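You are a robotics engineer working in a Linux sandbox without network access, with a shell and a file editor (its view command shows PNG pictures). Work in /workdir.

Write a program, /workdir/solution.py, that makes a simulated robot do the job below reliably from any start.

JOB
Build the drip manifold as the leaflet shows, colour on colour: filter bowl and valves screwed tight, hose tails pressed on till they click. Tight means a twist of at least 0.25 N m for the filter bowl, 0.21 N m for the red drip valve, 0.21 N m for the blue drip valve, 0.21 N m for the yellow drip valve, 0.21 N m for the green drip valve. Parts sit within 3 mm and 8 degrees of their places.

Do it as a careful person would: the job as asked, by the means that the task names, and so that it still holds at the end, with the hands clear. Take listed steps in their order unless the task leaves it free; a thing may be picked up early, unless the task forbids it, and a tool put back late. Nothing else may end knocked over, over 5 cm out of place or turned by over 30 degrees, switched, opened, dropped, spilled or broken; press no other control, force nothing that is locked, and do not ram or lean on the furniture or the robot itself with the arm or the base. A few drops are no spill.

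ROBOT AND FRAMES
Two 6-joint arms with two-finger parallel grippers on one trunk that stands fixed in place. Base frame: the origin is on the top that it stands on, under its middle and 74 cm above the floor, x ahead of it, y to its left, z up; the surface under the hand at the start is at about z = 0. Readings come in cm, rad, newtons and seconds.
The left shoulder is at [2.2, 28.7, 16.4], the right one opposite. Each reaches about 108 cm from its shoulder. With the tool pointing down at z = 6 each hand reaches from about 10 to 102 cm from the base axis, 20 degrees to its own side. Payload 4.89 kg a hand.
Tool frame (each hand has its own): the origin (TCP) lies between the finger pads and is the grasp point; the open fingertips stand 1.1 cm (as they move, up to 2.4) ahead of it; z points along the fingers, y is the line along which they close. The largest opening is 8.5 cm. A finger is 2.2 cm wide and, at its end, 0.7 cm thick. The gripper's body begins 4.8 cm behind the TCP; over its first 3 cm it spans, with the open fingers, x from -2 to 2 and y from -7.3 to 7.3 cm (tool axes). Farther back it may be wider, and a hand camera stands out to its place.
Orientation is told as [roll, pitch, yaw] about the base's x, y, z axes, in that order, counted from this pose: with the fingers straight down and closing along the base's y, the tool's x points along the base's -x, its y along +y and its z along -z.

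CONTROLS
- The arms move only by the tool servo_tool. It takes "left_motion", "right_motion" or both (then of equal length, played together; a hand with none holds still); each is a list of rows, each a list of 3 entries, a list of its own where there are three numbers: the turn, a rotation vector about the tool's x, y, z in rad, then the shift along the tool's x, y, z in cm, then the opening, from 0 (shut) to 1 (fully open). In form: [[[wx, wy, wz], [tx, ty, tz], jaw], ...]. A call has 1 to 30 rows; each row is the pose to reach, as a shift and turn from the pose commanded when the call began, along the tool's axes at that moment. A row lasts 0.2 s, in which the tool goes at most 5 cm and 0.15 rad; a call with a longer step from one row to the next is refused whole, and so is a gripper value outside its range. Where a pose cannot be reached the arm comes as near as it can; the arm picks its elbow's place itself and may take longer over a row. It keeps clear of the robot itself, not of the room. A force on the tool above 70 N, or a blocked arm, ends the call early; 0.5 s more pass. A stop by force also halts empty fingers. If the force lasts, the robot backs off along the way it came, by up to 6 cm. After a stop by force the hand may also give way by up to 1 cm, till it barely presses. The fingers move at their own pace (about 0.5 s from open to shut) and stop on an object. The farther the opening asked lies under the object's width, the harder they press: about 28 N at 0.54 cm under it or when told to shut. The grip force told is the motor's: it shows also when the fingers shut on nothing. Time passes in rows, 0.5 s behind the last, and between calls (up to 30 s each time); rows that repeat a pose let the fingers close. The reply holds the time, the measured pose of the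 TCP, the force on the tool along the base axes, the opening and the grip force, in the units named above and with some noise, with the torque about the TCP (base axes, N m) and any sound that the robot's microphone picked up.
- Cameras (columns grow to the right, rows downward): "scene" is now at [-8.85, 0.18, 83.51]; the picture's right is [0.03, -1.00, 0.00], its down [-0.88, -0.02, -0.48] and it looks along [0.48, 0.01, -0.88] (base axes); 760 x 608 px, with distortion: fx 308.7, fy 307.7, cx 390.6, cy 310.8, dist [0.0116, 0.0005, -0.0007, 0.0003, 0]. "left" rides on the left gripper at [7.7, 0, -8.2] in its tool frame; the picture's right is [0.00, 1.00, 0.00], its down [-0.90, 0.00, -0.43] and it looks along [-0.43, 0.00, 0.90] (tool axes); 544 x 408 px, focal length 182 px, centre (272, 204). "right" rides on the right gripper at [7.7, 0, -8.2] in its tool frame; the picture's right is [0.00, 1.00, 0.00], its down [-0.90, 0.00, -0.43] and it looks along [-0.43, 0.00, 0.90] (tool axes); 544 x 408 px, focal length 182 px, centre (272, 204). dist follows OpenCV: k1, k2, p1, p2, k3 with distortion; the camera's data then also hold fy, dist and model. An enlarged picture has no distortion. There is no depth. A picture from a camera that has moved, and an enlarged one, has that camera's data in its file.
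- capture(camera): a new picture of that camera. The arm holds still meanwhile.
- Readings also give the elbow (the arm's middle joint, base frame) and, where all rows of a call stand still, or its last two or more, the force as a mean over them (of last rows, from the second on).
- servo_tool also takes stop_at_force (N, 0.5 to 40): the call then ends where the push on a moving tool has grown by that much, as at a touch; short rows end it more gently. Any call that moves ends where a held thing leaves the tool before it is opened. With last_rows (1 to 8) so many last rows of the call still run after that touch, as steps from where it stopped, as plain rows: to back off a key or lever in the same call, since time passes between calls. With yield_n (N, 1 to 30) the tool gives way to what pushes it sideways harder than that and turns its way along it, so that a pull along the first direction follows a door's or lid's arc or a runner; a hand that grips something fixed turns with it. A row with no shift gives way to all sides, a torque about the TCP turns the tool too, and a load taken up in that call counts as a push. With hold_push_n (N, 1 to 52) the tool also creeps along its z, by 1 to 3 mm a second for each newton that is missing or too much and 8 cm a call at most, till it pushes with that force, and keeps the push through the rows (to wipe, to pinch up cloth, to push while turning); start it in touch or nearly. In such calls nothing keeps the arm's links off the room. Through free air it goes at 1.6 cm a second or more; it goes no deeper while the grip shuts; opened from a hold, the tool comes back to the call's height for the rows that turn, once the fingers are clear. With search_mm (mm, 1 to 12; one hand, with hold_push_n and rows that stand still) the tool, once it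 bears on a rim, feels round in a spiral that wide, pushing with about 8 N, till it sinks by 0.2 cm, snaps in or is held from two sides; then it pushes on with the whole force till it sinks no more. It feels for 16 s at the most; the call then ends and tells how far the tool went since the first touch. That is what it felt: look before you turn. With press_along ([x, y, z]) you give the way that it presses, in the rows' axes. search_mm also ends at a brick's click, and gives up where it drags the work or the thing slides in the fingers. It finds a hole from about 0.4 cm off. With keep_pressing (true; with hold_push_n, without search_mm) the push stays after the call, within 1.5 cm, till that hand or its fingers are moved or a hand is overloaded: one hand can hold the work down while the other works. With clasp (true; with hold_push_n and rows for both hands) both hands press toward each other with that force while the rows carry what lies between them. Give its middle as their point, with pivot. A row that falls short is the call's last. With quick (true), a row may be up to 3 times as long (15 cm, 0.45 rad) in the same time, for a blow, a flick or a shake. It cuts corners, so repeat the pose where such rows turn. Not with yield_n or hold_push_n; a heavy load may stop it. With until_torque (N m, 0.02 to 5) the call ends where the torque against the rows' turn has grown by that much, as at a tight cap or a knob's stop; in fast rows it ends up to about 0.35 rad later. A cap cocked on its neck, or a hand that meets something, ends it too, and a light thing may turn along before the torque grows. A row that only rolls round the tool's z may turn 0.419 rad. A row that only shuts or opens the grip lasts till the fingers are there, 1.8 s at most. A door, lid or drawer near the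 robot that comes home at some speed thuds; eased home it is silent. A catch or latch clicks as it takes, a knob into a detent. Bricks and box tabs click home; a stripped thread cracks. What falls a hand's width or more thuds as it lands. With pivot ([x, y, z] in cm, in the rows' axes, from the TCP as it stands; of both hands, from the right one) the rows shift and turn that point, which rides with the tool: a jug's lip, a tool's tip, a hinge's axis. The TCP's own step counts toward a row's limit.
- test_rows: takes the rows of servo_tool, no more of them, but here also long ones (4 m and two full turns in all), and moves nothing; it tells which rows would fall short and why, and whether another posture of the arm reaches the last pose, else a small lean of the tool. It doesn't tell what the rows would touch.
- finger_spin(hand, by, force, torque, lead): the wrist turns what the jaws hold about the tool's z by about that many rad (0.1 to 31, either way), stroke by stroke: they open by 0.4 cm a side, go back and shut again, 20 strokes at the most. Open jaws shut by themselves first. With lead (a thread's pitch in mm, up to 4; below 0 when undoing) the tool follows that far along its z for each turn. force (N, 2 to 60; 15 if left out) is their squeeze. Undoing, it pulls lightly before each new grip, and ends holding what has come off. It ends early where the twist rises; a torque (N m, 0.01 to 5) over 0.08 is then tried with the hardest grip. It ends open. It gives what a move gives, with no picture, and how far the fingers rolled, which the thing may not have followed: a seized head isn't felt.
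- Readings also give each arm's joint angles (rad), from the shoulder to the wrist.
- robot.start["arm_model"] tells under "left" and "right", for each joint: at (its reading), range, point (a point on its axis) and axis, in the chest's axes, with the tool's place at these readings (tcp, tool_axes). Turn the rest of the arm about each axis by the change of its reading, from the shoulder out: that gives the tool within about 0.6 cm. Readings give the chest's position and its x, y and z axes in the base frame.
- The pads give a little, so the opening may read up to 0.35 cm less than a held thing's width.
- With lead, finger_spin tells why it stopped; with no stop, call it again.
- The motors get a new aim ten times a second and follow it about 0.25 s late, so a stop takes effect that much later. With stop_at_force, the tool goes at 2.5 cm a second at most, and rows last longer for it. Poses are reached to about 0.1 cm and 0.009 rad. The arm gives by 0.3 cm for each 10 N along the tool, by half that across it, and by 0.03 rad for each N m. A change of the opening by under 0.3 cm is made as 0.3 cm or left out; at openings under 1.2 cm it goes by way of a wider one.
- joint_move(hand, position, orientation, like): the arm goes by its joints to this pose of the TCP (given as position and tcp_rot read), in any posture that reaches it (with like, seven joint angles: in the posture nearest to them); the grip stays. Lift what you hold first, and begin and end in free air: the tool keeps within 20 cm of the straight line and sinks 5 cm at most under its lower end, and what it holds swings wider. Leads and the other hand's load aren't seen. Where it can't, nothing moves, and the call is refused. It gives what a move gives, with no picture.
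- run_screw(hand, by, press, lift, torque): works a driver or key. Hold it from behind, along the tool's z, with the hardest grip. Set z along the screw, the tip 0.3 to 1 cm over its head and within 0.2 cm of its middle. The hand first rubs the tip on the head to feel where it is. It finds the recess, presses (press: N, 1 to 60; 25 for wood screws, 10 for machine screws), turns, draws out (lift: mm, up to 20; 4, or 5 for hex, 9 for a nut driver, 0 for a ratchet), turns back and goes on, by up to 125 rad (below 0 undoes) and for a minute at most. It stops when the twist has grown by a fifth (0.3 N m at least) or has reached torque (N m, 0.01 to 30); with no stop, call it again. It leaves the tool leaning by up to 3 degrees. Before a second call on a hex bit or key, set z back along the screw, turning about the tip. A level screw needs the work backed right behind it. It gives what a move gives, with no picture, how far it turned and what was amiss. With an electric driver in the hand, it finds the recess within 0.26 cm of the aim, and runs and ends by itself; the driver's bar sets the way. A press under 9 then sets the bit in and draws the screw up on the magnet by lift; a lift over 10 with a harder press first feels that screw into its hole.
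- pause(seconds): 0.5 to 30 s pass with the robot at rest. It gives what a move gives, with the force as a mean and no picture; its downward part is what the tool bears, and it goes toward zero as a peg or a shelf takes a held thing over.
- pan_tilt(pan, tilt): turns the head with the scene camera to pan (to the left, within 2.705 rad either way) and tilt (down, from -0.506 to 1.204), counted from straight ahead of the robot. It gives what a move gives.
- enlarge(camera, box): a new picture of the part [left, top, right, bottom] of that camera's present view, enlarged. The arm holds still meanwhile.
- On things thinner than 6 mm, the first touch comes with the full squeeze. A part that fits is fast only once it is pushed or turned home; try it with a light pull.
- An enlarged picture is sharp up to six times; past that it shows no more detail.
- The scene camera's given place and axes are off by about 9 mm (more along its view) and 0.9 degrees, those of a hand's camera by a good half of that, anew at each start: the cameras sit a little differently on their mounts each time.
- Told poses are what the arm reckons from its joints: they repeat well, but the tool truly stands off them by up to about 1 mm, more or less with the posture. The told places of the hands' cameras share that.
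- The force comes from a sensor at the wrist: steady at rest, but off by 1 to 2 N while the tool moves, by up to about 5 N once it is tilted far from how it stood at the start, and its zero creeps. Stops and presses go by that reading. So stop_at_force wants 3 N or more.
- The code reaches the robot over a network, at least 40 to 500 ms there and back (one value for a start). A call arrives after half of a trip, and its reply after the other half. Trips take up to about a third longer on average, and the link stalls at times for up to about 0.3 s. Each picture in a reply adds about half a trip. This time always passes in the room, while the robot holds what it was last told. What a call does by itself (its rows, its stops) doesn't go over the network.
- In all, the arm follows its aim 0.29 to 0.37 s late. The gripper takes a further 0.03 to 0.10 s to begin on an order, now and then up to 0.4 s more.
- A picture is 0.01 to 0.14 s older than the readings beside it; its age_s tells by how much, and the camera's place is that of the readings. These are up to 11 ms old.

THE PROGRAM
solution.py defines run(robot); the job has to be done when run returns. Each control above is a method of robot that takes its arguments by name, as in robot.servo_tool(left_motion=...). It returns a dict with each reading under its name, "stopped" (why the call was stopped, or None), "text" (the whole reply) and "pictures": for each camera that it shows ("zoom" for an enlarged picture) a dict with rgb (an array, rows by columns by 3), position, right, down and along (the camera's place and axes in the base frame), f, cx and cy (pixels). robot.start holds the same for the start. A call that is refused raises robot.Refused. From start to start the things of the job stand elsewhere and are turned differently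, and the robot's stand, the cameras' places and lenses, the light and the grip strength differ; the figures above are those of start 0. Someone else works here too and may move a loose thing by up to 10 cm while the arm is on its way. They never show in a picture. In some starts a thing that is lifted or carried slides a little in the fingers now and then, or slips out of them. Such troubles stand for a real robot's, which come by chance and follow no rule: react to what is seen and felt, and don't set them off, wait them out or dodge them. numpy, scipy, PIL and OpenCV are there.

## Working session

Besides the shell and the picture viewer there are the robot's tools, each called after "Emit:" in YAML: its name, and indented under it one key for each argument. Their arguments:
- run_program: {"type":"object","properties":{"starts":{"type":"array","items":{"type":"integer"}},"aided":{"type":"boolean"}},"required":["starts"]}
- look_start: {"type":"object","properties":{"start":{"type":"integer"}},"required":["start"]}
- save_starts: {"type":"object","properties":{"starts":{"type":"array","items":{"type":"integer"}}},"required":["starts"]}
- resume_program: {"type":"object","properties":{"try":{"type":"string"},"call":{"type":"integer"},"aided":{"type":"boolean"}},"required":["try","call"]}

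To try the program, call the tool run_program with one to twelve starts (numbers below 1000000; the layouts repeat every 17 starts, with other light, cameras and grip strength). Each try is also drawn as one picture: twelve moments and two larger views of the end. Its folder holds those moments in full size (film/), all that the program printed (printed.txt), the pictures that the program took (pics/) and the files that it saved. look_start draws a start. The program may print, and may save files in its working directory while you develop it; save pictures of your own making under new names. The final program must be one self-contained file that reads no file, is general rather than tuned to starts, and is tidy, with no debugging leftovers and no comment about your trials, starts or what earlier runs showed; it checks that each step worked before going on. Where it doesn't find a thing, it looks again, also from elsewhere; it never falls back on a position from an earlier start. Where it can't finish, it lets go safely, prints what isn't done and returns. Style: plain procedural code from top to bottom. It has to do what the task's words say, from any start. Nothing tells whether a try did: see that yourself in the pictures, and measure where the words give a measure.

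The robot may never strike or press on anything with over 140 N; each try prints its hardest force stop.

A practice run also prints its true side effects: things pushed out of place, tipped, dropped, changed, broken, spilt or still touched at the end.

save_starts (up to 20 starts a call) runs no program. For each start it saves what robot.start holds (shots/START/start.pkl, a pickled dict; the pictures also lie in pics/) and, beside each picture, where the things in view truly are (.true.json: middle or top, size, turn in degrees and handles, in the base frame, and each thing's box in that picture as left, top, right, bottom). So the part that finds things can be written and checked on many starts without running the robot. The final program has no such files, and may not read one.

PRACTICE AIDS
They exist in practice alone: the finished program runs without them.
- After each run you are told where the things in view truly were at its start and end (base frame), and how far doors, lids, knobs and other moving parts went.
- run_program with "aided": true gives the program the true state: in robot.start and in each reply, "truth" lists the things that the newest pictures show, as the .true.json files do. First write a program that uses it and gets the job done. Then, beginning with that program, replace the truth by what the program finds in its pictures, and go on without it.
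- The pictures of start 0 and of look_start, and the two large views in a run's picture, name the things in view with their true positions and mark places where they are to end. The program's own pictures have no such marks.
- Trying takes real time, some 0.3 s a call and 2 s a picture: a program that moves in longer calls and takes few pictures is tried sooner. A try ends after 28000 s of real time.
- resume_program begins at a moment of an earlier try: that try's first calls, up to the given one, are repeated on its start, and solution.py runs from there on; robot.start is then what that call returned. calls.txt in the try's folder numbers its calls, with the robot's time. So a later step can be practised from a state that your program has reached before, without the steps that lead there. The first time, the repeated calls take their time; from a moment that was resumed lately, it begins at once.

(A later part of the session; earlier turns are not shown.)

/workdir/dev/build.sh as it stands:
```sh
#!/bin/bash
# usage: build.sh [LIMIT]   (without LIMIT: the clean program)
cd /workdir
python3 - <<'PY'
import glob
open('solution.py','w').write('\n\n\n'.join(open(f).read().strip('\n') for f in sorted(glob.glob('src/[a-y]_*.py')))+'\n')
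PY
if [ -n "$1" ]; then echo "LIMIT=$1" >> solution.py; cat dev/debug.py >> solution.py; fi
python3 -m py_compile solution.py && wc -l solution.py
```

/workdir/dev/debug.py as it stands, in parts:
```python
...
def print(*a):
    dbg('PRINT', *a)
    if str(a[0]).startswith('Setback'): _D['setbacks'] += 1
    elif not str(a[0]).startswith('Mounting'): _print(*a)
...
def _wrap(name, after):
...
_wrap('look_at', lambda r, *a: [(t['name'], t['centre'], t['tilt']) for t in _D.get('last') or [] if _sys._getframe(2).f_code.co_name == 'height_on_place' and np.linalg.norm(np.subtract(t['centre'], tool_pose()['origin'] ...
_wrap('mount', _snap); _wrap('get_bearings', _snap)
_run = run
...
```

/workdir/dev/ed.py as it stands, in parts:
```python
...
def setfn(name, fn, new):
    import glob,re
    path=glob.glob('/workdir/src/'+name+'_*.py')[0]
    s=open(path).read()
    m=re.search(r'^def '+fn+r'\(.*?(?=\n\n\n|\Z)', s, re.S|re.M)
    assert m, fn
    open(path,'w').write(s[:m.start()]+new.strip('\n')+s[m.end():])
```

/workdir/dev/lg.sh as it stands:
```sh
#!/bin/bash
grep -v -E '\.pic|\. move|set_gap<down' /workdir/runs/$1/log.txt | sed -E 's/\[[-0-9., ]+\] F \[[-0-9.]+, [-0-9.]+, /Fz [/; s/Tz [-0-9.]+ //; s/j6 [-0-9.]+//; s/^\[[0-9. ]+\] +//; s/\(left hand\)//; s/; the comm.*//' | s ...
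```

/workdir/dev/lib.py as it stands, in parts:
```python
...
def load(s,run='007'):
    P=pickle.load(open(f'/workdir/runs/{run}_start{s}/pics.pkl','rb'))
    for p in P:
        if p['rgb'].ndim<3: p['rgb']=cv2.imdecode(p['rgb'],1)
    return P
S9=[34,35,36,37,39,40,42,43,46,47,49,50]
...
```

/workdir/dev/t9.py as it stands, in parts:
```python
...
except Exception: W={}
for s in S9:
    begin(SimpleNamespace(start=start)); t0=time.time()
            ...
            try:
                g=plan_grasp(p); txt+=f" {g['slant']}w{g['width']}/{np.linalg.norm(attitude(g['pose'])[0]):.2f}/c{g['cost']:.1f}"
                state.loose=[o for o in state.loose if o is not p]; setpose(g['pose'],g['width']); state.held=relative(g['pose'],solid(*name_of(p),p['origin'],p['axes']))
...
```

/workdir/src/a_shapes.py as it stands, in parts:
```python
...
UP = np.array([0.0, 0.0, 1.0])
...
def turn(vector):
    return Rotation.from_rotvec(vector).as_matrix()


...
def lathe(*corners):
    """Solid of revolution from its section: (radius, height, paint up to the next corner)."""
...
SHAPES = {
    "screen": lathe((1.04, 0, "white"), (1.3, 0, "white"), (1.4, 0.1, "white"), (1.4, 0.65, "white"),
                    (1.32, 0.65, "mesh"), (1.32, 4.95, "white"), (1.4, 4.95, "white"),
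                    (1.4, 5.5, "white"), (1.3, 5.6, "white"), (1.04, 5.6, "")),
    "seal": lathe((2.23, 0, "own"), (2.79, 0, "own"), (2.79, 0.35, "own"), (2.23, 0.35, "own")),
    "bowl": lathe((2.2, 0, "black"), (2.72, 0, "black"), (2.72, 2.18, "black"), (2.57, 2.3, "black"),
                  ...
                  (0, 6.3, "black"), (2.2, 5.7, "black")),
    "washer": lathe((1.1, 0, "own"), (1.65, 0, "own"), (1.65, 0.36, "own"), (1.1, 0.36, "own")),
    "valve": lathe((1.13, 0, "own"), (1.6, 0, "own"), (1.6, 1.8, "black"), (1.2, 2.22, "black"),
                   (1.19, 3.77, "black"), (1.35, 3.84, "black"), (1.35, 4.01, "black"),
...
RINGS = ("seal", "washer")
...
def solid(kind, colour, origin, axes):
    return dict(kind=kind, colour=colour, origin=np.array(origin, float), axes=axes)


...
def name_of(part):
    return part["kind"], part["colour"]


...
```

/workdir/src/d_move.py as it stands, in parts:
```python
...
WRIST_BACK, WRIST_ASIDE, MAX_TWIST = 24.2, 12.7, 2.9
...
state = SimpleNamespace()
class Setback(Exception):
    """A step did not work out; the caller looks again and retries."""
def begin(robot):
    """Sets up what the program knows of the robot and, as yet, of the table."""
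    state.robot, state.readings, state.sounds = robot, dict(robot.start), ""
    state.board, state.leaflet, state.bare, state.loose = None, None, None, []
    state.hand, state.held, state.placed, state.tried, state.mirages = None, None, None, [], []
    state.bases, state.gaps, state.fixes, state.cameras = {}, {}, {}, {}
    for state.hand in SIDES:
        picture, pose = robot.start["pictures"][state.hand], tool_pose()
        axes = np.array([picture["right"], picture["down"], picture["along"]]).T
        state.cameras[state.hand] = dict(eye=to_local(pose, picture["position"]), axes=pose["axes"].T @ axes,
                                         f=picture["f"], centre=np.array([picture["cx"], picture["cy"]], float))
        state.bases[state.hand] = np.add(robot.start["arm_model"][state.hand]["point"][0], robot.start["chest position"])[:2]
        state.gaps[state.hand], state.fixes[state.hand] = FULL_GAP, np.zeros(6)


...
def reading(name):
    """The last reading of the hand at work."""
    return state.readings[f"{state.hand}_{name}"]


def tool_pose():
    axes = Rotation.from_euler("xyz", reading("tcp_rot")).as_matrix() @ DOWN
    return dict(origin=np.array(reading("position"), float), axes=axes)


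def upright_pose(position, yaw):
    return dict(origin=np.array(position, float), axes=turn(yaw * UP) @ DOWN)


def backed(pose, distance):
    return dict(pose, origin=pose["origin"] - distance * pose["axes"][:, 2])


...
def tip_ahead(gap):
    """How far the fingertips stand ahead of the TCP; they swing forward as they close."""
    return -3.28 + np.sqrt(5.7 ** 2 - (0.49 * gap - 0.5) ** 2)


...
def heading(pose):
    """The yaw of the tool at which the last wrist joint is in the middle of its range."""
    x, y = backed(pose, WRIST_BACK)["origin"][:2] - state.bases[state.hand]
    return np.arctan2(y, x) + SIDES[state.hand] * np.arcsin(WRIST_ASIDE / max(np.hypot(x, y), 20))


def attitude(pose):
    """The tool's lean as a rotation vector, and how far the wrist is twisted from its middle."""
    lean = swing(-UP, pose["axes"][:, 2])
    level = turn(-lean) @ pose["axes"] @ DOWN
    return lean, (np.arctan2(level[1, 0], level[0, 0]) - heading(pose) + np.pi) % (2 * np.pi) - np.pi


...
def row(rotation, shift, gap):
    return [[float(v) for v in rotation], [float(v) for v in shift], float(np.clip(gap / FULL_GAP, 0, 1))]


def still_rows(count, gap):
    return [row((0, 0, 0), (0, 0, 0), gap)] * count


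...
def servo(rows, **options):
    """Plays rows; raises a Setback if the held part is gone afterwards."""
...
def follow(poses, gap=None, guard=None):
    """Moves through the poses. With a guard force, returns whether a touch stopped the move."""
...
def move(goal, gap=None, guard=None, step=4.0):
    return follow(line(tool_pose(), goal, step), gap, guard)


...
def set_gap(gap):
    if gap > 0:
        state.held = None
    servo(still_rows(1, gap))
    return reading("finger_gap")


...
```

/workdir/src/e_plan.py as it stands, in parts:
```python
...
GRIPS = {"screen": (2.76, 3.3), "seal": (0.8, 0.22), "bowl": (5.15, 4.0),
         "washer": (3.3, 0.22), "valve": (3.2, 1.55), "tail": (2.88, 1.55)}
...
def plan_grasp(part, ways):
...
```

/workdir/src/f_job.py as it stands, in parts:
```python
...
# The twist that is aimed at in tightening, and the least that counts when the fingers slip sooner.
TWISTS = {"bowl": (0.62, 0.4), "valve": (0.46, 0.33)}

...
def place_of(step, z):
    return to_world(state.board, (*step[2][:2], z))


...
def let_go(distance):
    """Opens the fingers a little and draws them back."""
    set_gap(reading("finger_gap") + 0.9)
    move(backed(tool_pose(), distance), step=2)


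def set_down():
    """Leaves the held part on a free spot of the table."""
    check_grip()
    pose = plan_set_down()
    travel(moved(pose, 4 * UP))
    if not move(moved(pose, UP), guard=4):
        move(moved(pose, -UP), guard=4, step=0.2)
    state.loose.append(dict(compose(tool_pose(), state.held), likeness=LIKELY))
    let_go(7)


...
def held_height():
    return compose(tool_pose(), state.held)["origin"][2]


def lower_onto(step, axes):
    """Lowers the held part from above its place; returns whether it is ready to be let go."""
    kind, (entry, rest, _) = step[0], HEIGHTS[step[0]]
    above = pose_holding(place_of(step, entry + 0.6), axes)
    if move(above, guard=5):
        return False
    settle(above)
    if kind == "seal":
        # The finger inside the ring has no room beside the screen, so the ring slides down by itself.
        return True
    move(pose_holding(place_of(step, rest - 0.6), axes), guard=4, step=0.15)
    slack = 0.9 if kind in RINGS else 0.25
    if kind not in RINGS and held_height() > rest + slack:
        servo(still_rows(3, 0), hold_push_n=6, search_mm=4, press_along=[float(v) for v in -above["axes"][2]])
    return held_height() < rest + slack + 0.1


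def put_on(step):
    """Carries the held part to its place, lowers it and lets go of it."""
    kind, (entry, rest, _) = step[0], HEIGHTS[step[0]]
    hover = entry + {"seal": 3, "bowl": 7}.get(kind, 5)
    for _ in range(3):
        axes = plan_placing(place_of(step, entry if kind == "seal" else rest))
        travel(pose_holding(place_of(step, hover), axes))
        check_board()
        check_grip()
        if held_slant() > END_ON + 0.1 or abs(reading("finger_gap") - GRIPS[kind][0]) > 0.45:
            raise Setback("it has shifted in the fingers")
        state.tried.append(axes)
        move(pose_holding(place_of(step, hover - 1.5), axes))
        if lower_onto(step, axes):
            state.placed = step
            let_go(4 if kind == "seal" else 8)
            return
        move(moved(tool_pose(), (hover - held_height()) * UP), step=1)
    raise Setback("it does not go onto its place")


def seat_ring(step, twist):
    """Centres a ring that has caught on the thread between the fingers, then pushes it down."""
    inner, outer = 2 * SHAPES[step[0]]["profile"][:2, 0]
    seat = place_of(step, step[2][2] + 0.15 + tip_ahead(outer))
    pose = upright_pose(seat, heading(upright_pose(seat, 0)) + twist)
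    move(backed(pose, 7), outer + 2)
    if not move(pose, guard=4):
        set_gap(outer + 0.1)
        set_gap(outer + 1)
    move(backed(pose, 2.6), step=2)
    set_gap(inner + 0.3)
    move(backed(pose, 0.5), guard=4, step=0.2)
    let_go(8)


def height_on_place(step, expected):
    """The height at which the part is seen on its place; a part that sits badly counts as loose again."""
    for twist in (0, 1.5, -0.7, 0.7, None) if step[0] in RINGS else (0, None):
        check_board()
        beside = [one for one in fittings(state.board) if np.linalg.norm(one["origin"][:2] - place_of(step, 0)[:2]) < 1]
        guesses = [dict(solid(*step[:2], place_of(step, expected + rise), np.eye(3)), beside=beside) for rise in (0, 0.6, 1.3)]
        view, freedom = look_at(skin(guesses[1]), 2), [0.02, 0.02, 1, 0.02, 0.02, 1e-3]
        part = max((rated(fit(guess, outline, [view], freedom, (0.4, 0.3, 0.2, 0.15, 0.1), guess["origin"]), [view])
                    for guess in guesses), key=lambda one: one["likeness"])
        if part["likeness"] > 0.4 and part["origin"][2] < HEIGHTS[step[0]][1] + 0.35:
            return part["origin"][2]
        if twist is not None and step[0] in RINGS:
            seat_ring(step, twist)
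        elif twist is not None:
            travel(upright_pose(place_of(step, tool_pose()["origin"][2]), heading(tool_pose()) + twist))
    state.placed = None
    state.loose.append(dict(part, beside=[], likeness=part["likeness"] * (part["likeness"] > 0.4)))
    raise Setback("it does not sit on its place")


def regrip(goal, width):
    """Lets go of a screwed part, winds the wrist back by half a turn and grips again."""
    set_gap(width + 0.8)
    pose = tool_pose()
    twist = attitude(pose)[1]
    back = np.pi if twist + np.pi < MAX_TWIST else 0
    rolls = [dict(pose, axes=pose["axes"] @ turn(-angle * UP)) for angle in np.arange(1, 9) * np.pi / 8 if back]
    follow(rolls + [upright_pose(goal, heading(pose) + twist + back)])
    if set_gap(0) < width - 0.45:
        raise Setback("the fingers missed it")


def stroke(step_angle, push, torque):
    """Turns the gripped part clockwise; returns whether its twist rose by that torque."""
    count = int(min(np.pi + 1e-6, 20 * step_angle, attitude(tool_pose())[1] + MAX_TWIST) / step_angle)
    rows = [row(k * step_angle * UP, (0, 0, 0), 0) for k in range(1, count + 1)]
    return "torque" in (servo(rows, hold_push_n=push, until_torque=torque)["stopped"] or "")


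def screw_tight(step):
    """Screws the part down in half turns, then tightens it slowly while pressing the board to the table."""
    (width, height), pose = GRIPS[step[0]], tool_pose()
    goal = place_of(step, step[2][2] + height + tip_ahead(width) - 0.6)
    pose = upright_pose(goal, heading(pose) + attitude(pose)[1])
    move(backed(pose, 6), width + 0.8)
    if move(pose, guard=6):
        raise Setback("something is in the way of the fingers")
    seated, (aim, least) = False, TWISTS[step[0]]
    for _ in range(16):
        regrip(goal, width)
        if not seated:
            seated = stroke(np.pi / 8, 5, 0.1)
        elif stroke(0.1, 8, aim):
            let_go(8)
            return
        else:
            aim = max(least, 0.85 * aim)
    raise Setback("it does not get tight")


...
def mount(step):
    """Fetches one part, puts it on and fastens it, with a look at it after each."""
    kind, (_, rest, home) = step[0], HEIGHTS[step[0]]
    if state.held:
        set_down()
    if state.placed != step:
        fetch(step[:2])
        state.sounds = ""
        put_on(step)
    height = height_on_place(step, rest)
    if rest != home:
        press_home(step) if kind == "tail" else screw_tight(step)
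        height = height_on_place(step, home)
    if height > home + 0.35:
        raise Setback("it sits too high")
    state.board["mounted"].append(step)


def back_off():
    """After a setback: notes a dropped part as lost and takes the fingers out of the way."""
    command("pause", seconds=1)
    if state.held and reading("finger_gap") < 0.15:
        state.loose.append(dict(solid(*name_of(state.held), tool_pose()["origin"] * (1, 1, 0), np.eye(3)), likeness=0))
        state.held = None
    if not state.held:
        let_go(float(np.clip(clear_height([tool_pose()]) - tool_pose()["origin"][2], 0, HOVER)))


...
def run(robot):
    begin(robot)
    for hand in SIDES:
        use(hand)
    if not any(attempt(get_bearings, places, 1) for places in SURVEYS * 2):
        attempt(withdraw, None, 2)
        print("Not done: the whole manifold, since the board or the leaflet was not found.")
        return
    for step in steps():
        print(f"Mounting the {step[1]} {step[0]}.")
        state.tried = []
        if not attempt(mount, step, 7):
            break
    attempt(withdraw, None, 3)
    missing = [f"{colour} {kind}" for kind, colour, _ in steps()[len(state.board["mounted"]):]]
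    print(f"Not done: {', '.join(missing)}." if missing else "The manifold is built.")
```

```bash
cd /workdir && sed -i 's/^for a in itertools.*/for a in ((1.63,1.065,0.38,0.065),(1.63,1.065,0.36,0.06),(1.63,1.07,0.4,0.07)): ev(*a)/' dev/t24.py && python3 dev/t24.py; grep -E 'stroke' runs/017_start14/log.txt | sed -E 's/ (l|r) \[[^]]*, ([-0-9.]+)\] \[[^]]*\] F \[[^]]*, ([-0-9.]+)\]/ z \2 Fz \3/; s/; the comm.*//; s/\((left|right) hand\)//' | cut -c1-190 | sed -n '1,32p'
```

```text
1.63 1.065 0.38 0.065 E [-0.02  0.02  0.06] [0.07 0.05 0.06] res 0.0085 [0.    0.003 0.065]
1.63 1.065 0.36 0.06 E [0.   0.02 0.03] [0.06 0.05 0.06] res 0.0083 [ 0.002 -0.     0.063]
1.63 1.07 0.4 0.07 E [-0.03  0.02  0.07] [0.07 0.05 0.06] res 0.0082 [0.    0.003 0.066]
[214 305.6]   . stroke<screw_tight z 11.96 Fz 6.5 Tz -0.01 g 5.11 38.5 j6 -1.267
[218 315.9]   . stroke<screw_tight z 11.79 Fz 6.4 Tz 0.05 g 5.11 39.1 j6 -1.26
[222 324.5]   . stroke<screw_tight z 11.98 Fz 3.4 Tz -0.03 g 5.11 38.3 j6 -1.26
[226 333.9]   . stroke<screw_tight z 11.82 Fz 4.8 Tz 0.0 g 5.11 38.0 j6 -1.255
[230 343.8]   . stroke<screw_tight z 11.69 Fz 5.7 Tz 0.05 g 5.11 38.6 j6 -1.26
[234 352.3]   . stroke<screw_tight z 11.8 Fz 5.3 Tz 0.05 g 5.11 37.9 j6 -1.26
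[238 359.3]   . stroke<screw_tight z 11.94 Fz 3.9 Tz -0.29 g 5.11 38.3 j6 1.759 stopped in row 2 : the torque grew by the amount asked
[242 365.5]   . stroke<screw_tight z 12.01 Fz -0.4 Tz -0.4 g 5.11 37.8 j6 1.609 stopped in row 3 : the torque grew by the amount asked
[534 771.4]   . stroke<screw_tight z 9.75 Fz 4.8 Tz 0.04 g 3.15 38.6 j6 2.361
[538 780.6]   . stroke<screw_tight z 9.57 Fz 4.2 Tz 0.06 g 3.15 38.6 j6 2.365
[542 789.0]   . stroke<screw_tight z 9.58 Fz 3.2 Tz 0.06 g 3.12 39.2 j6 2.361
[546 797.8]   . stroke<screw_tight z 9.6 Fz 4.2 Tz 0.05 g 3.12 38.6 j6 2.363
[550 805.6]   . stroke<screw_tight z 9.58 Fz 3.7 Tz 0.04 g 3.12 38.7 j6 2.363
[554 814.5]   . stroke<screw_tight z 9.58 Fz 5.7 Tz -0.01 g 3.12 39.0 j6 2.367
[558 820.8]   . stroke<screw_tight z 9.68 Fz 0.2 Tz -0.17 g 3.12 38.9 j6 -0.637 stopped in row 2 : the torque grew by the amount asked
[562 825.5]   . stroke<screw_tight z 9.84 Fz -0.4 Tz -0.31 g 3.15 38.8 j6 -0.463 stopped in row 3 : the torque grew by the amount asked
[606 886.4]   . stroke<screw_tight z 9.72 Fz 4.4 Tz 0.05 g 3.12 38.7 j6 2.452
[610 894.8]   . stroke<screw_tight z 9.58 Fz 4.8 Tz 0.02 g 3.12 39.0 j6 2.457
[614 902.9]   . stroke<screw_tight z 9.59 Fz 4.0 Tz 0.04 g 3.12 38.9 j6 2.452
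[618 912.2]   . stroke<screw_tight z 9.6 Fz 4.7 Tz 0.03 g 3.12 38.5 j6 2.452
[622 920.1]   . stroke<screw_tight z 9.58 Fz 2.0 Tz 0.04 g 3.12 38.8 j6 2.457
[626 928.0]   . stroke<screw_tight z 9.68 Fz 3.9 Tz 0.1 g 3.12 38.5 j6 2.452
[630 934.3]   . stroke<screw_tight z 9.69 Fz -0.4 Tz -0.15 g 3.12 39.1 j6 -0.585 stopped in row 2 : the torque grew by the amount asked
[634 939.0]   . stroke<screw_tight z 9.86 Fz -0.6 Tz -0.3 g 3.15 38.5 j6 -0.394 stopped in row 3 : the torque grew by the amount asked
[675 993.5]   . stroke<screw_tight z 9.79 Fz 2.8 Tz 0.02 g 3.19 38.9 j6 2.644
[679 1003.0]   . stroke<screw_tight z 9.71 Fz 6.0 Tz 0.04 g 3.19 38.5 j6 2.648
[683 1012.4]   . stroke<screw_tight z 9.62 Fz 3.8 Tz 0.02 g 3.15 38.7 j6 2.648
[687 1021.2]   . stroke<screw_tight z 9.63 Fz 4.9 Tz 0.03 g 3.15 38.7 j6 2.646
[691 1027.8]   . stroke<screw_tight z 9.6 Fz -0.8 Tz -0.01 g 3.15 38.3 j6 0.152 stopped in row 3 : the torque grew by the amount asked
[695 1036.2]   . stroke<screw_tight z 9.83 Fz 7.6 Tz 0.02 g 3.15 38.5 j6 2.145
[699 1046.2]   . stroke<screw_tight z 9.33 Fz 6.7 Tz 0.09 g 3.15 38.9 j6 1.0
[703 1056.4]   . stroke<screw_tight z 9.49 Fz 6.6 Tz 0.05 g 3.33 39.3 j6 -0.136
```

```bash
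cd /workdir && f() { sed -E 's/ (l|r) \[[^]]*, ([-0-9.]+)\] \[[^]]*\] F (\[[^]]*\])/ z \2 F \3/; s/; the comm.*//; s/\((left|right) hand\)//; s/<screw_tight//; s/: the torque grew.*//' | cut -c1-150; }; grep -E 'stroke' runs/017_start14/log.txt | f | sed -n '29,50p'; echo;  grep -E 'stroke' runs/017_start0/log.txt | f | grep stopped; grep -E 'stroke' runs/017_start2/log.txt | f | grep stopped; sed -n '/^\[554 /,/^\[567 /p' runs/017_start14/log.txt | f; ls runs/017_start14
```

```text
[691 1027.8]   . stroke z 9.6 F [0.8, 0.4, -0.8] Tz -0.01 g 3.15 38.3 j6 0.152 stopped in row 3 
[695 1036.2]   . stroke z 9.83 F [-2.2, 10.1, 7.6] Tz 0.02 g 3.15 38.5 j6 2.145
[699 1046.2]   . stroke z 9.33 F [-8.9, 10.5, 6.7] Tz 0.09 g 3.15 38.9 j6 1.0
[703 1056.4]   . stroke z 9.49 F [-4.8, 6.9, 6.6] Tz 0.05 g 3.33 39.3 j6 -0.136
[707 1063.8]   . stroke z 9.36 F [1.2, 1.7, -0.2] Tz -0.18 g 3.33 38.8 j6 0.874 stopped in row 12 
[751 1123.6]   . stroke z 9.78 F [-1.4, -1.5, 4.4] Tz 0.05 g 3.12 38.5 j6 1.208 right hand out of reach, approached as far as the arm can: row 6 (row 
[755 1132.6]   . stroke z 9.58 F [-6.2, -2.1, 4.4] Tz 0.03 g 3.12 39.2 j6 1.21
[759 1141.8]   . stroke z 9.59 F [-4.5, 4.3, 3.6] Tz 0.05 g 3.12 38.2 j6 1.201
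[763 1149.9]   . stroke z 9.63 F [-7.8, 3.8, 3.5] Tz 0.05 g 3.12 38.7 j6 1.204
[767 1158.9]   . stroke z 9.6 F [-7.7, 5.5, 3.6] Tz 0.03 g 3.12 38.8 j6 1.206
[771 1168.1]   . stroke z 9.52 F [-7.8, 5.5, 4.2] Tz 0.03 g 3.15 38.4 j6 1.204
[775 1175.0]   . stroke z 9.61 F [0.1, 0.0, -1.0] Tz -0.13 g 3.12 38.7 j6 -0.778 stopped in row 5 
[779 1179.3]   . stroke z 9.82 F [2.0, -0.2, -0.5] Tz -0.14 g 3.12 38.2 j6 -0.768 stopped in row 2 

[202 321.5]   . stroke z 11.9 F [0.3, -0.3, 0.2] Tz -0.04 g 5.2 27.7 j6 -0.099 stopped in row 5 
[234 401.8]   . stroke z 11.8 F [-0.6, 0.8, 0.4] Tz -0.39 g 5.2 27.5 j6 1.388 stopped in row 4 
[633 999.3]   . stroke z 9.76 F [-0.4, 0.3, 0.2] Tz -0.12 g 3.17 28.0 j6 -0.848 stopped in row 2 
[637 1004.4]   . stroke z 9.82 F [-1.2, 0.9, 0.1] Tz -0.23 g 3.11 28.0 j6 -0.592 stopped in row 4 
[701 1114.3]   . stroke z 9.7 F [-1.0, -0.6, 0.5] Tz -0.12 g 3.2 28.2 j6 2.323 stopped in row 8 
[705 1121.9]   . stroke z 9.77 F [-0.8, -0.2, 1.2] Tz -0.33 g 3.17 28.0 j6 -0.305 stopped in row 7 
[245 377.2]   . stroke z 11.84 F [1.9, 0.1, -0.5] Tz 0.05 g 5.11 36.0 j6 -1.025 stopped in row 8 
[249 383.9]   . stroke z 12.04 F [-1.0, -0.9, -0.4] Tz -0.48 g 5.11 35.7 j6 1.888 stopped in row 4 
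[554 814.5]   . stroke z 9.58 F [1.0, -3.8, 5.7] Tz -0.01 g 3.12 39.0 j6 2.367
[555 816.1]   . set_gap<regrip z 9.57 F [0.9, 0.5, -0.3] Tz 0.0 g 4.01 0.0 j6 2.367
[556 818.7]   . regrip z 9.69 F [0.5, 0.1, -0.5] Tz -0.01 g 4.01 0.1 j6 -0.773
[557 819.8]   . set_gap<regrip z 9.71 F [-0.6, -0.4, -0.1] Tz -0.02 g 3.12 38.8 j6 -0.771
[558 820.8]   . stroke z 9.68 F [-0.9, -0.4, 0.2] Tz -0.17 g 3.12 38.9 j6 -0.637 stopped in row 2 
[559 822.0]   . set_gap<regrip z 9.67 F [0.0, -0.3, -0.5] Tz -0.01 g 4.01 0.1 j6 -0.658
[560 823.0]   . regrip z 9.87 F [0.1, 0.3, -0.7] Tz -0.01 g 4.01 0.1 j6 -0.661
[561 824.1]   . set_gap<regrip z 9.88 F [-0.5, -0.1, -0.3] Tz -0.04 g 3.15 39.3 j6 -0.661
[562 825.5]   . stroke z 9.84 F [-0.5, 0.5, -0.4] Tz -0.31 g 3.15 38.8 j6 -0.463 stopped in row 3 
[563 826.9]   . set_gap<let_go z 9.84 F [0.2, 0.0, -0.6] Tz 0.02 g 4.05 0.0 j6 -0.475
[564 828.6]   . move<let_go z 17.83 F [0.1, 0.1, -1.3] Tz 0.0 g 4.05 0.0 j6 -0.475
[565 829.8]   . check_board<height_on_place z 17.81 F [0.1, 0.0, -1.3] Tz 0.0 g 4.05 0.0 j6 -0.475
[566 829.8]   .pic 104 check_board<height_on_place
[566 829.8] CHECK_BOARD [32.34 11.93 -0.  ] yaw 0.73 TRUE [32.3, 11.9, 4.0] -89.0 support 0.80 cpu 0.2
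[567 829.8]   .pic 105 look_at<height_on_place
calls.txt
film
film.png
log.txt
pics
pics.pkl
printed.txt
snaps.pkl
solution.py
```

```bash
cd /workdir && cat > dev/t25.py <<'E'
import pickle,sys
P=pickle.load(open(f'runs/{sys.argv[1]}/pics.pkl','rb')); last={}
for i,p in enumerate(P):
    for t in p['truth'] or []:
        if ('drip valve' in t['name'] or 'bowl' in t['name']) and 9<t['centre'][2]<11:
            k=(t['yaw'],t['centre'][2],tuple(t['foot_top_z']))
            if last.get(t['name'])!=k: print(i,p['n'],t['name'],k,{a:b for a,b in t.items() if a not in('name','centre','size','yaw','tilt','foot_top_z','box')})
            last[t['name']]=k
E
python3 dev/t25.py 017_start14; cat runs/017_start14/printed.txt | tail -30 | cut -c1-400
```

```text
45 207 filter bowl (41.0, 10.6, (7.2, 14.0)) {}
47 246 filter bowl (30.0, 10.0, (6.6, 13.4)) {}
102 527 green drip valve (-171.0, 10.0, (7.1, 12.9)) {}
104 566 green drip valve (179.0, 9.5, (6.6, 12.4)) {}
109 590 filter bowl (31.0, 10.0, (6.6, 13.4)) {}
111 599 yellow drip valve (-169.0, 10.0, (7.1, 12.9)) {}
113 638 yellow drip valve (-180.0, 9.5, (6.6, 12.4)) {}
120 668 blue drip valve (-175.0, 10.0, (7.1, 12.9)) {}
122 711 blue drip valve (-178.0, 9.5, (6.6, 12.4)) {}
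122 711 green drip valve (180.0, 9.5, (6.6, 12.4)) {}
129 744 red drip valve (15.0, 10.0, (7.1, 12.9)) {}
131 783 red drip valve (1.0, 9.5, (6.6, 12.4)) {}
131 783 blue drip valve (-179.0, 9.5, (6.6, 12.4)) {}
131 783 yellow drip valve (180.0, 9.5, (6.6, 12.4)) {}
131 783 green drip valve (179.0, 9.5, (6.6, 12.4)) {}
138 814 yellow drip valve (-180.0, 9.5, (6.6, 12.4)) {}
The manifold is built.
real 1369 cpu 37 pics 169 setbacks 3 mounted 15
```

```bash
cd /workdir && cat > dev/p2.py <<'E'
import sys; sys.path.insert(0,'dev'); from ed import *
sub('a','''    "washer": lathe((1.1, 0, "own"), (1.65, 0, "own"), (1.65, 0.36, "own"), (1.1, 0.36, "own")),
''','''    "washer": lathe((1.125, 0, "own"), (1.57, 0, "own"), (1.63, 0.06, "own"), (1.63, 0.3, "own"),
                    (1.57, 0.36, "own"), (1.125, 0.36, "own"), (1.065, 0.3, "own"), (1.065, 0.06, "own")),
''')
sub('f','''    inner, outer = 2 * SHAPES[step[0]]["profile"][:2, 0]
''','''    inner, outer = 2 * SHAPES[step[0]]["profile"][0, 0], 2 * SHAPES[step[0]]["radius"]
''')
sub('f','''TWISTS = {"bowl": (0.62, 0.4), "valve": (0.46, 0.33)}''','''TWISTS = {"bowl": (0.42, 0.3), "valve": (0.34, 0.25)}''')
sub('f','''    slack = 0.9 if kind in RINGS else 0.25
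    if kind not in RINGS and held_height() > rest + slack:
        servo(still_rows(3, 0), hold_push_n=6, search_mm=4, press_along=[float(v) for v in -above["axes"][2]])
    return held_height() < rest + slack + 0.1
''','''    slack = 0.9 if kind == "washer" else 0.25
    if held_height() > rest + slack:
        servo(still_rows(3, 0), hold_push_n=6, search_mm=4, press_along=[float(v) for v in -above["axes"][2]])
    return held_height() < rest + 1.4 * slack
''')
sub('f','''        if lower_onto(step, axes):
            state.placed = step
            let_go(4 if kind == "seal" else 8)
            return
''','''        state.placed = True
        if lower_onto(step, axes):
            let_go(4 if kind == "seal" else 8)
            return
''')
sub('f','''    state.placed = None
    state.loose.append(dict(part, beside=[]''','''    state.placed = False
    state.loose.append(dict(part, beside=[]''')
sub('f','''    """Leaves the held part on a free spot of the table."""
''','''    """Leaves the held part on a free spot of the table."""
    state.placed = False
''')
sub('f','''    if state.placed != step:
''','''    if not state.placed:
''')
sub('f','''        state.loose.append(dict(solid(*name_of(state.held), tool_pose()["origin"] * (1, 1, 0), np.eye(3)), likeness=0))
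        state.held = None
''','''        if not state.placed:
            state.loose.append(dict(solid(*name_of(state.held), tool_pose()["origin"] * (1, 1, 0), np.eye(3)), likeness=0))
        state.held = None
''')
sub('f','''        state.tried = []
        if not attempt''','''        state.tried, state.placed = [], False
        if not attempt''')
sub('d','''state.mirages = None, None, None, [], []''','''state.mirages = None, None, False, [], []''')
setfn('f','regrip','''
def regrip(goal, width):
    """Lets go of a screwed part, winds the wrist back by half a turn and grips again.

    Returns what the sensor reads for no twist at all.
    """
    set_gap(width + 0.8)
    pose = tool_pose()
    twist = attitude(pose)[1]
    back = np.pi if twist + np.pi < MAX_TWIST else 0
    rolls = [dict(pose, axes=pose["axes"] @ turn(-angle * UP)) for angle in np.arange(1, 9) * np.pi / 8 if back]
    follow(rolls + [upright_pose(goal, heading(pose) + twist + back)] * 3)
    no_twist = reading("torque")[2]
    if set_gap(0) < width - 0.45:
        raise Setback("the fingers missed it")
    return no_twist
''')
setfn('f','stroke','''
def room_to_turn():
    return attitude(tool_pose())[1] + MAX_TWIST


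def stroke():
    """Turns the gripped part clockwise by up to half a turn; returns whether it resisted."""
    count = int(np.clip(room_to_turn() * 8 / np.pi, 1, 8))
    rows = [row(k * np.pi / 8 * UP, (0, 0, 0), 0) for k in range(1, count + 1)]
    return "torque" in (servo(rows, hold_push_n=5, until_torque=0.1)["stopped"] or "")


def tighten(aim, no_twist):
    """Turns on in small steps, pressing the board to the table; returns the greatest twist felt at rest."""
    twist = 0
    for count in range(8):
        if twist > aim or room_to_turn() < 0.1 or (count > 1 and twist < 0.08):
            break
        servo([row(angle * UP, (0, 0, 0), 0) for angle in (0, 0, 0.07, 0.14)], hold_push_n=10)
        twist = max(twist, no_twist - reading("torque")[2])
    return twist
''')
setfn('f','screw_tight','''
def screw_tight(step):
    """Screws the part down in half turns till it resists, and tightens it."""
    (width, height), (aim, least), pose = GRIPS[step[0]], TWISTS[step[0]], tool_pose()
    goal = place_of(step, step[2][2] + height + tip_ahead(width) - 0.6)
    pose = upright_pose(goal, heading(pose) + attitude(pose)[1])
    move(backed(pose, 6), width + 0.8)
    if move(pose, guard=6):
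        raise Setback("something is in the way of the fingers")
    for _ in range(16):
        no_twist = regrip(goal, width)
        if stroke() and tighten(aim, no_twist) > least:
            let_go(8)
            return
    raise Setback("it does not get tight")
''')
sub('dev/debug.py','''_wrap('mount', _snap)''','''_wrap('tighten', lambda r, *a: f'{r:.2f} zero {a[1]}')
_wrap('mount', _snap)''')
sub('dev/t9.py','g=plan_grasp(p);','g=plan_grasp(p,wall_grasps if p["kind"]=="seal" else grasps);')
sub('dev/t9.py','for s in S9:','for s in [int(a) for a in sys.argv[1:]] or S9:')
E
python3 dev/p2.py && dev/build.sh 2700 && time timeout 500 python3 dev/t9.py
```

```text
1657 solution.py
34 0 6 rv 1.1w3.2/0.59/c4.1 ->(53,-48,t0.17) 0w3.2/0.00/c0.0 | gt -0.77w2.88/0.85/c4.7 ->(56,-30,t0.17) 0w2.88/0.00/c0.0 | bt -1.57w2.88/0.03/c5.8 ->(53,-48,t1.57) 1.1w2.88/0.47/c4.2 ->(53,-48,t0.17) 0w2.88/0.00/c0.0
35 1 7 gv 1.2w3.2/0.49/c5.3 ->(59,-24,t0.28) 0w3.2/0.00/c0.0 | yv -1.69w3.2/0.01/c5.8 ->(53,-48,t1.57) 1.1w3.2/0.47/c3.8 ->(53,-48,t0.17) 0w3.2/0.00/c0.0 | rv 1.1w3.2/0.59/c4.0 ->(53,-39,t0.17) 0w3.2/0.00/c0.0
36 2 3 
37 3 5 gv -0.77w3.2/0.88/c4.8 ->(59,-15,t0.17) 0w3.2/0.00/c0.0 | rv 1.1w3.2/0.49/c3.9 ->(59,-24,t0.17) 0w3.2/0.00/c0.0
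39 5 8 gv -0.77w3.2/0.78/c4.2 ->(59,-18,t0.17) 0w3.2/0.00/c0.0 | yv -1.69w3.2/0.00/c5.8 ->(53,-39,t1.57) 1.1w3.2/0.47/c3.8 ->(53,-39,t0.17) 0w3.2/0.00/c0.0 | gt -1.57w2.88/0.08/c5.9 ->(50,-39,t1.57) 1.1w2.88/0.47/c4.2 ->(53,-39,t0.17) 0w2.88/0.00/c0.0
40 6 6 gv FAIL there is no room to grip it | yv -0.77w3.2/0.94/c4.5 ->(59,-21,t0.17) 0w3.2/0.00/c0.0 | bt -1.57w2.88/0.03/c5.8 ->(50,-39,t1.57) 1.1w2.88/0.47/c4.2 ->(50,-39,t0.17) 0w2.88/0.00/c0.0
42 8 7 yv 1.69w3.2/0.02/c5.8 ->(56,-36,t1.57) 1.1w3.2/0.47/c3.6 ->(56,-36,t0.17) 0w3.2/0.00/c0.0 | gt -1.57w2.88/0.01/c5.7 ->(50,-39,t1.57) 1.1w2.88/0.47/c4.2 ->(53,-39,t0.17) 0w2.88/0.00/c0.0 | bt -0.77w2.88/0.80/c4.6 ->(62,-24,t0.17) 0w2.88/0.00/c0.0
43 9 2 
46 12 5 yv -1.69w3.2/0.00/c5.7 ->(53,-51,t1.57) 1.1w3.2/0.47/c3.8 ->(53,-51,t0.17) 0w3.2/0.00/c0.0 | bv Nonew5.8/0.12/c8.9 ->(59,-36,t1.57) 1.1w3.2/0.47/c3.7 ->(59,-36,t0.17) 0w3.2/0.00/c0.0
47 14 ['L-3']
47 13 7 gv -0.77w3.2/0.91/c4.4 ->(59,-30,t0.17) 0w3.2/0.00/c0.0 | yv 1.1w3.2/0.54/c4.3 ->(56,-45,t0.17) 0w3.2/0.00/c0.0 | bv -1.69w3.2/0.00/c6.4 ->(59,-27,t1.57) 1.1w3.2/0.47/c3.8 ->(59,-27,t0.17) 0w3.2/0.00/c0.0 | bt -1.57w2.88/0.02/c5.7 ->(53,-48,t1.57) 1.1w2.88/0.47/c4.2 ->(53,-48,t0.17) 0w2.88/0.00/c0.0
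49 14 [(('screen', 'white'), np.float64(0.13), -4), 'L1', 'L2', 'L7', 'L4']
49 15 3 ws 1.2w2.76/0.30/c5.3 ->(59,42,t0.17) 0w2.76/0.00/c0.0 | bv 0.35w3.2/0.35/c2.6 | bt 1.1w2.88/0.50/c4.3 ->(56,-36,t0.17) 0w2.88/0.00/c0.0
50 13 ['L-10', 'L-5', 'L-1', (('valve', 'red'), np.float64(0.3), -3), (('tail', 'green'), np.float64(0.4), 0), (('tail', 'blue'), np.float64(0.34), 0)]
50 16 3 rv 1.1w3.2/0.55/c4.0 ->(59,-24,t0.17) 0w3.2/0.00/c0.0
real	1m45.893s
user	1m44.454s
sys	0m1.332s
```

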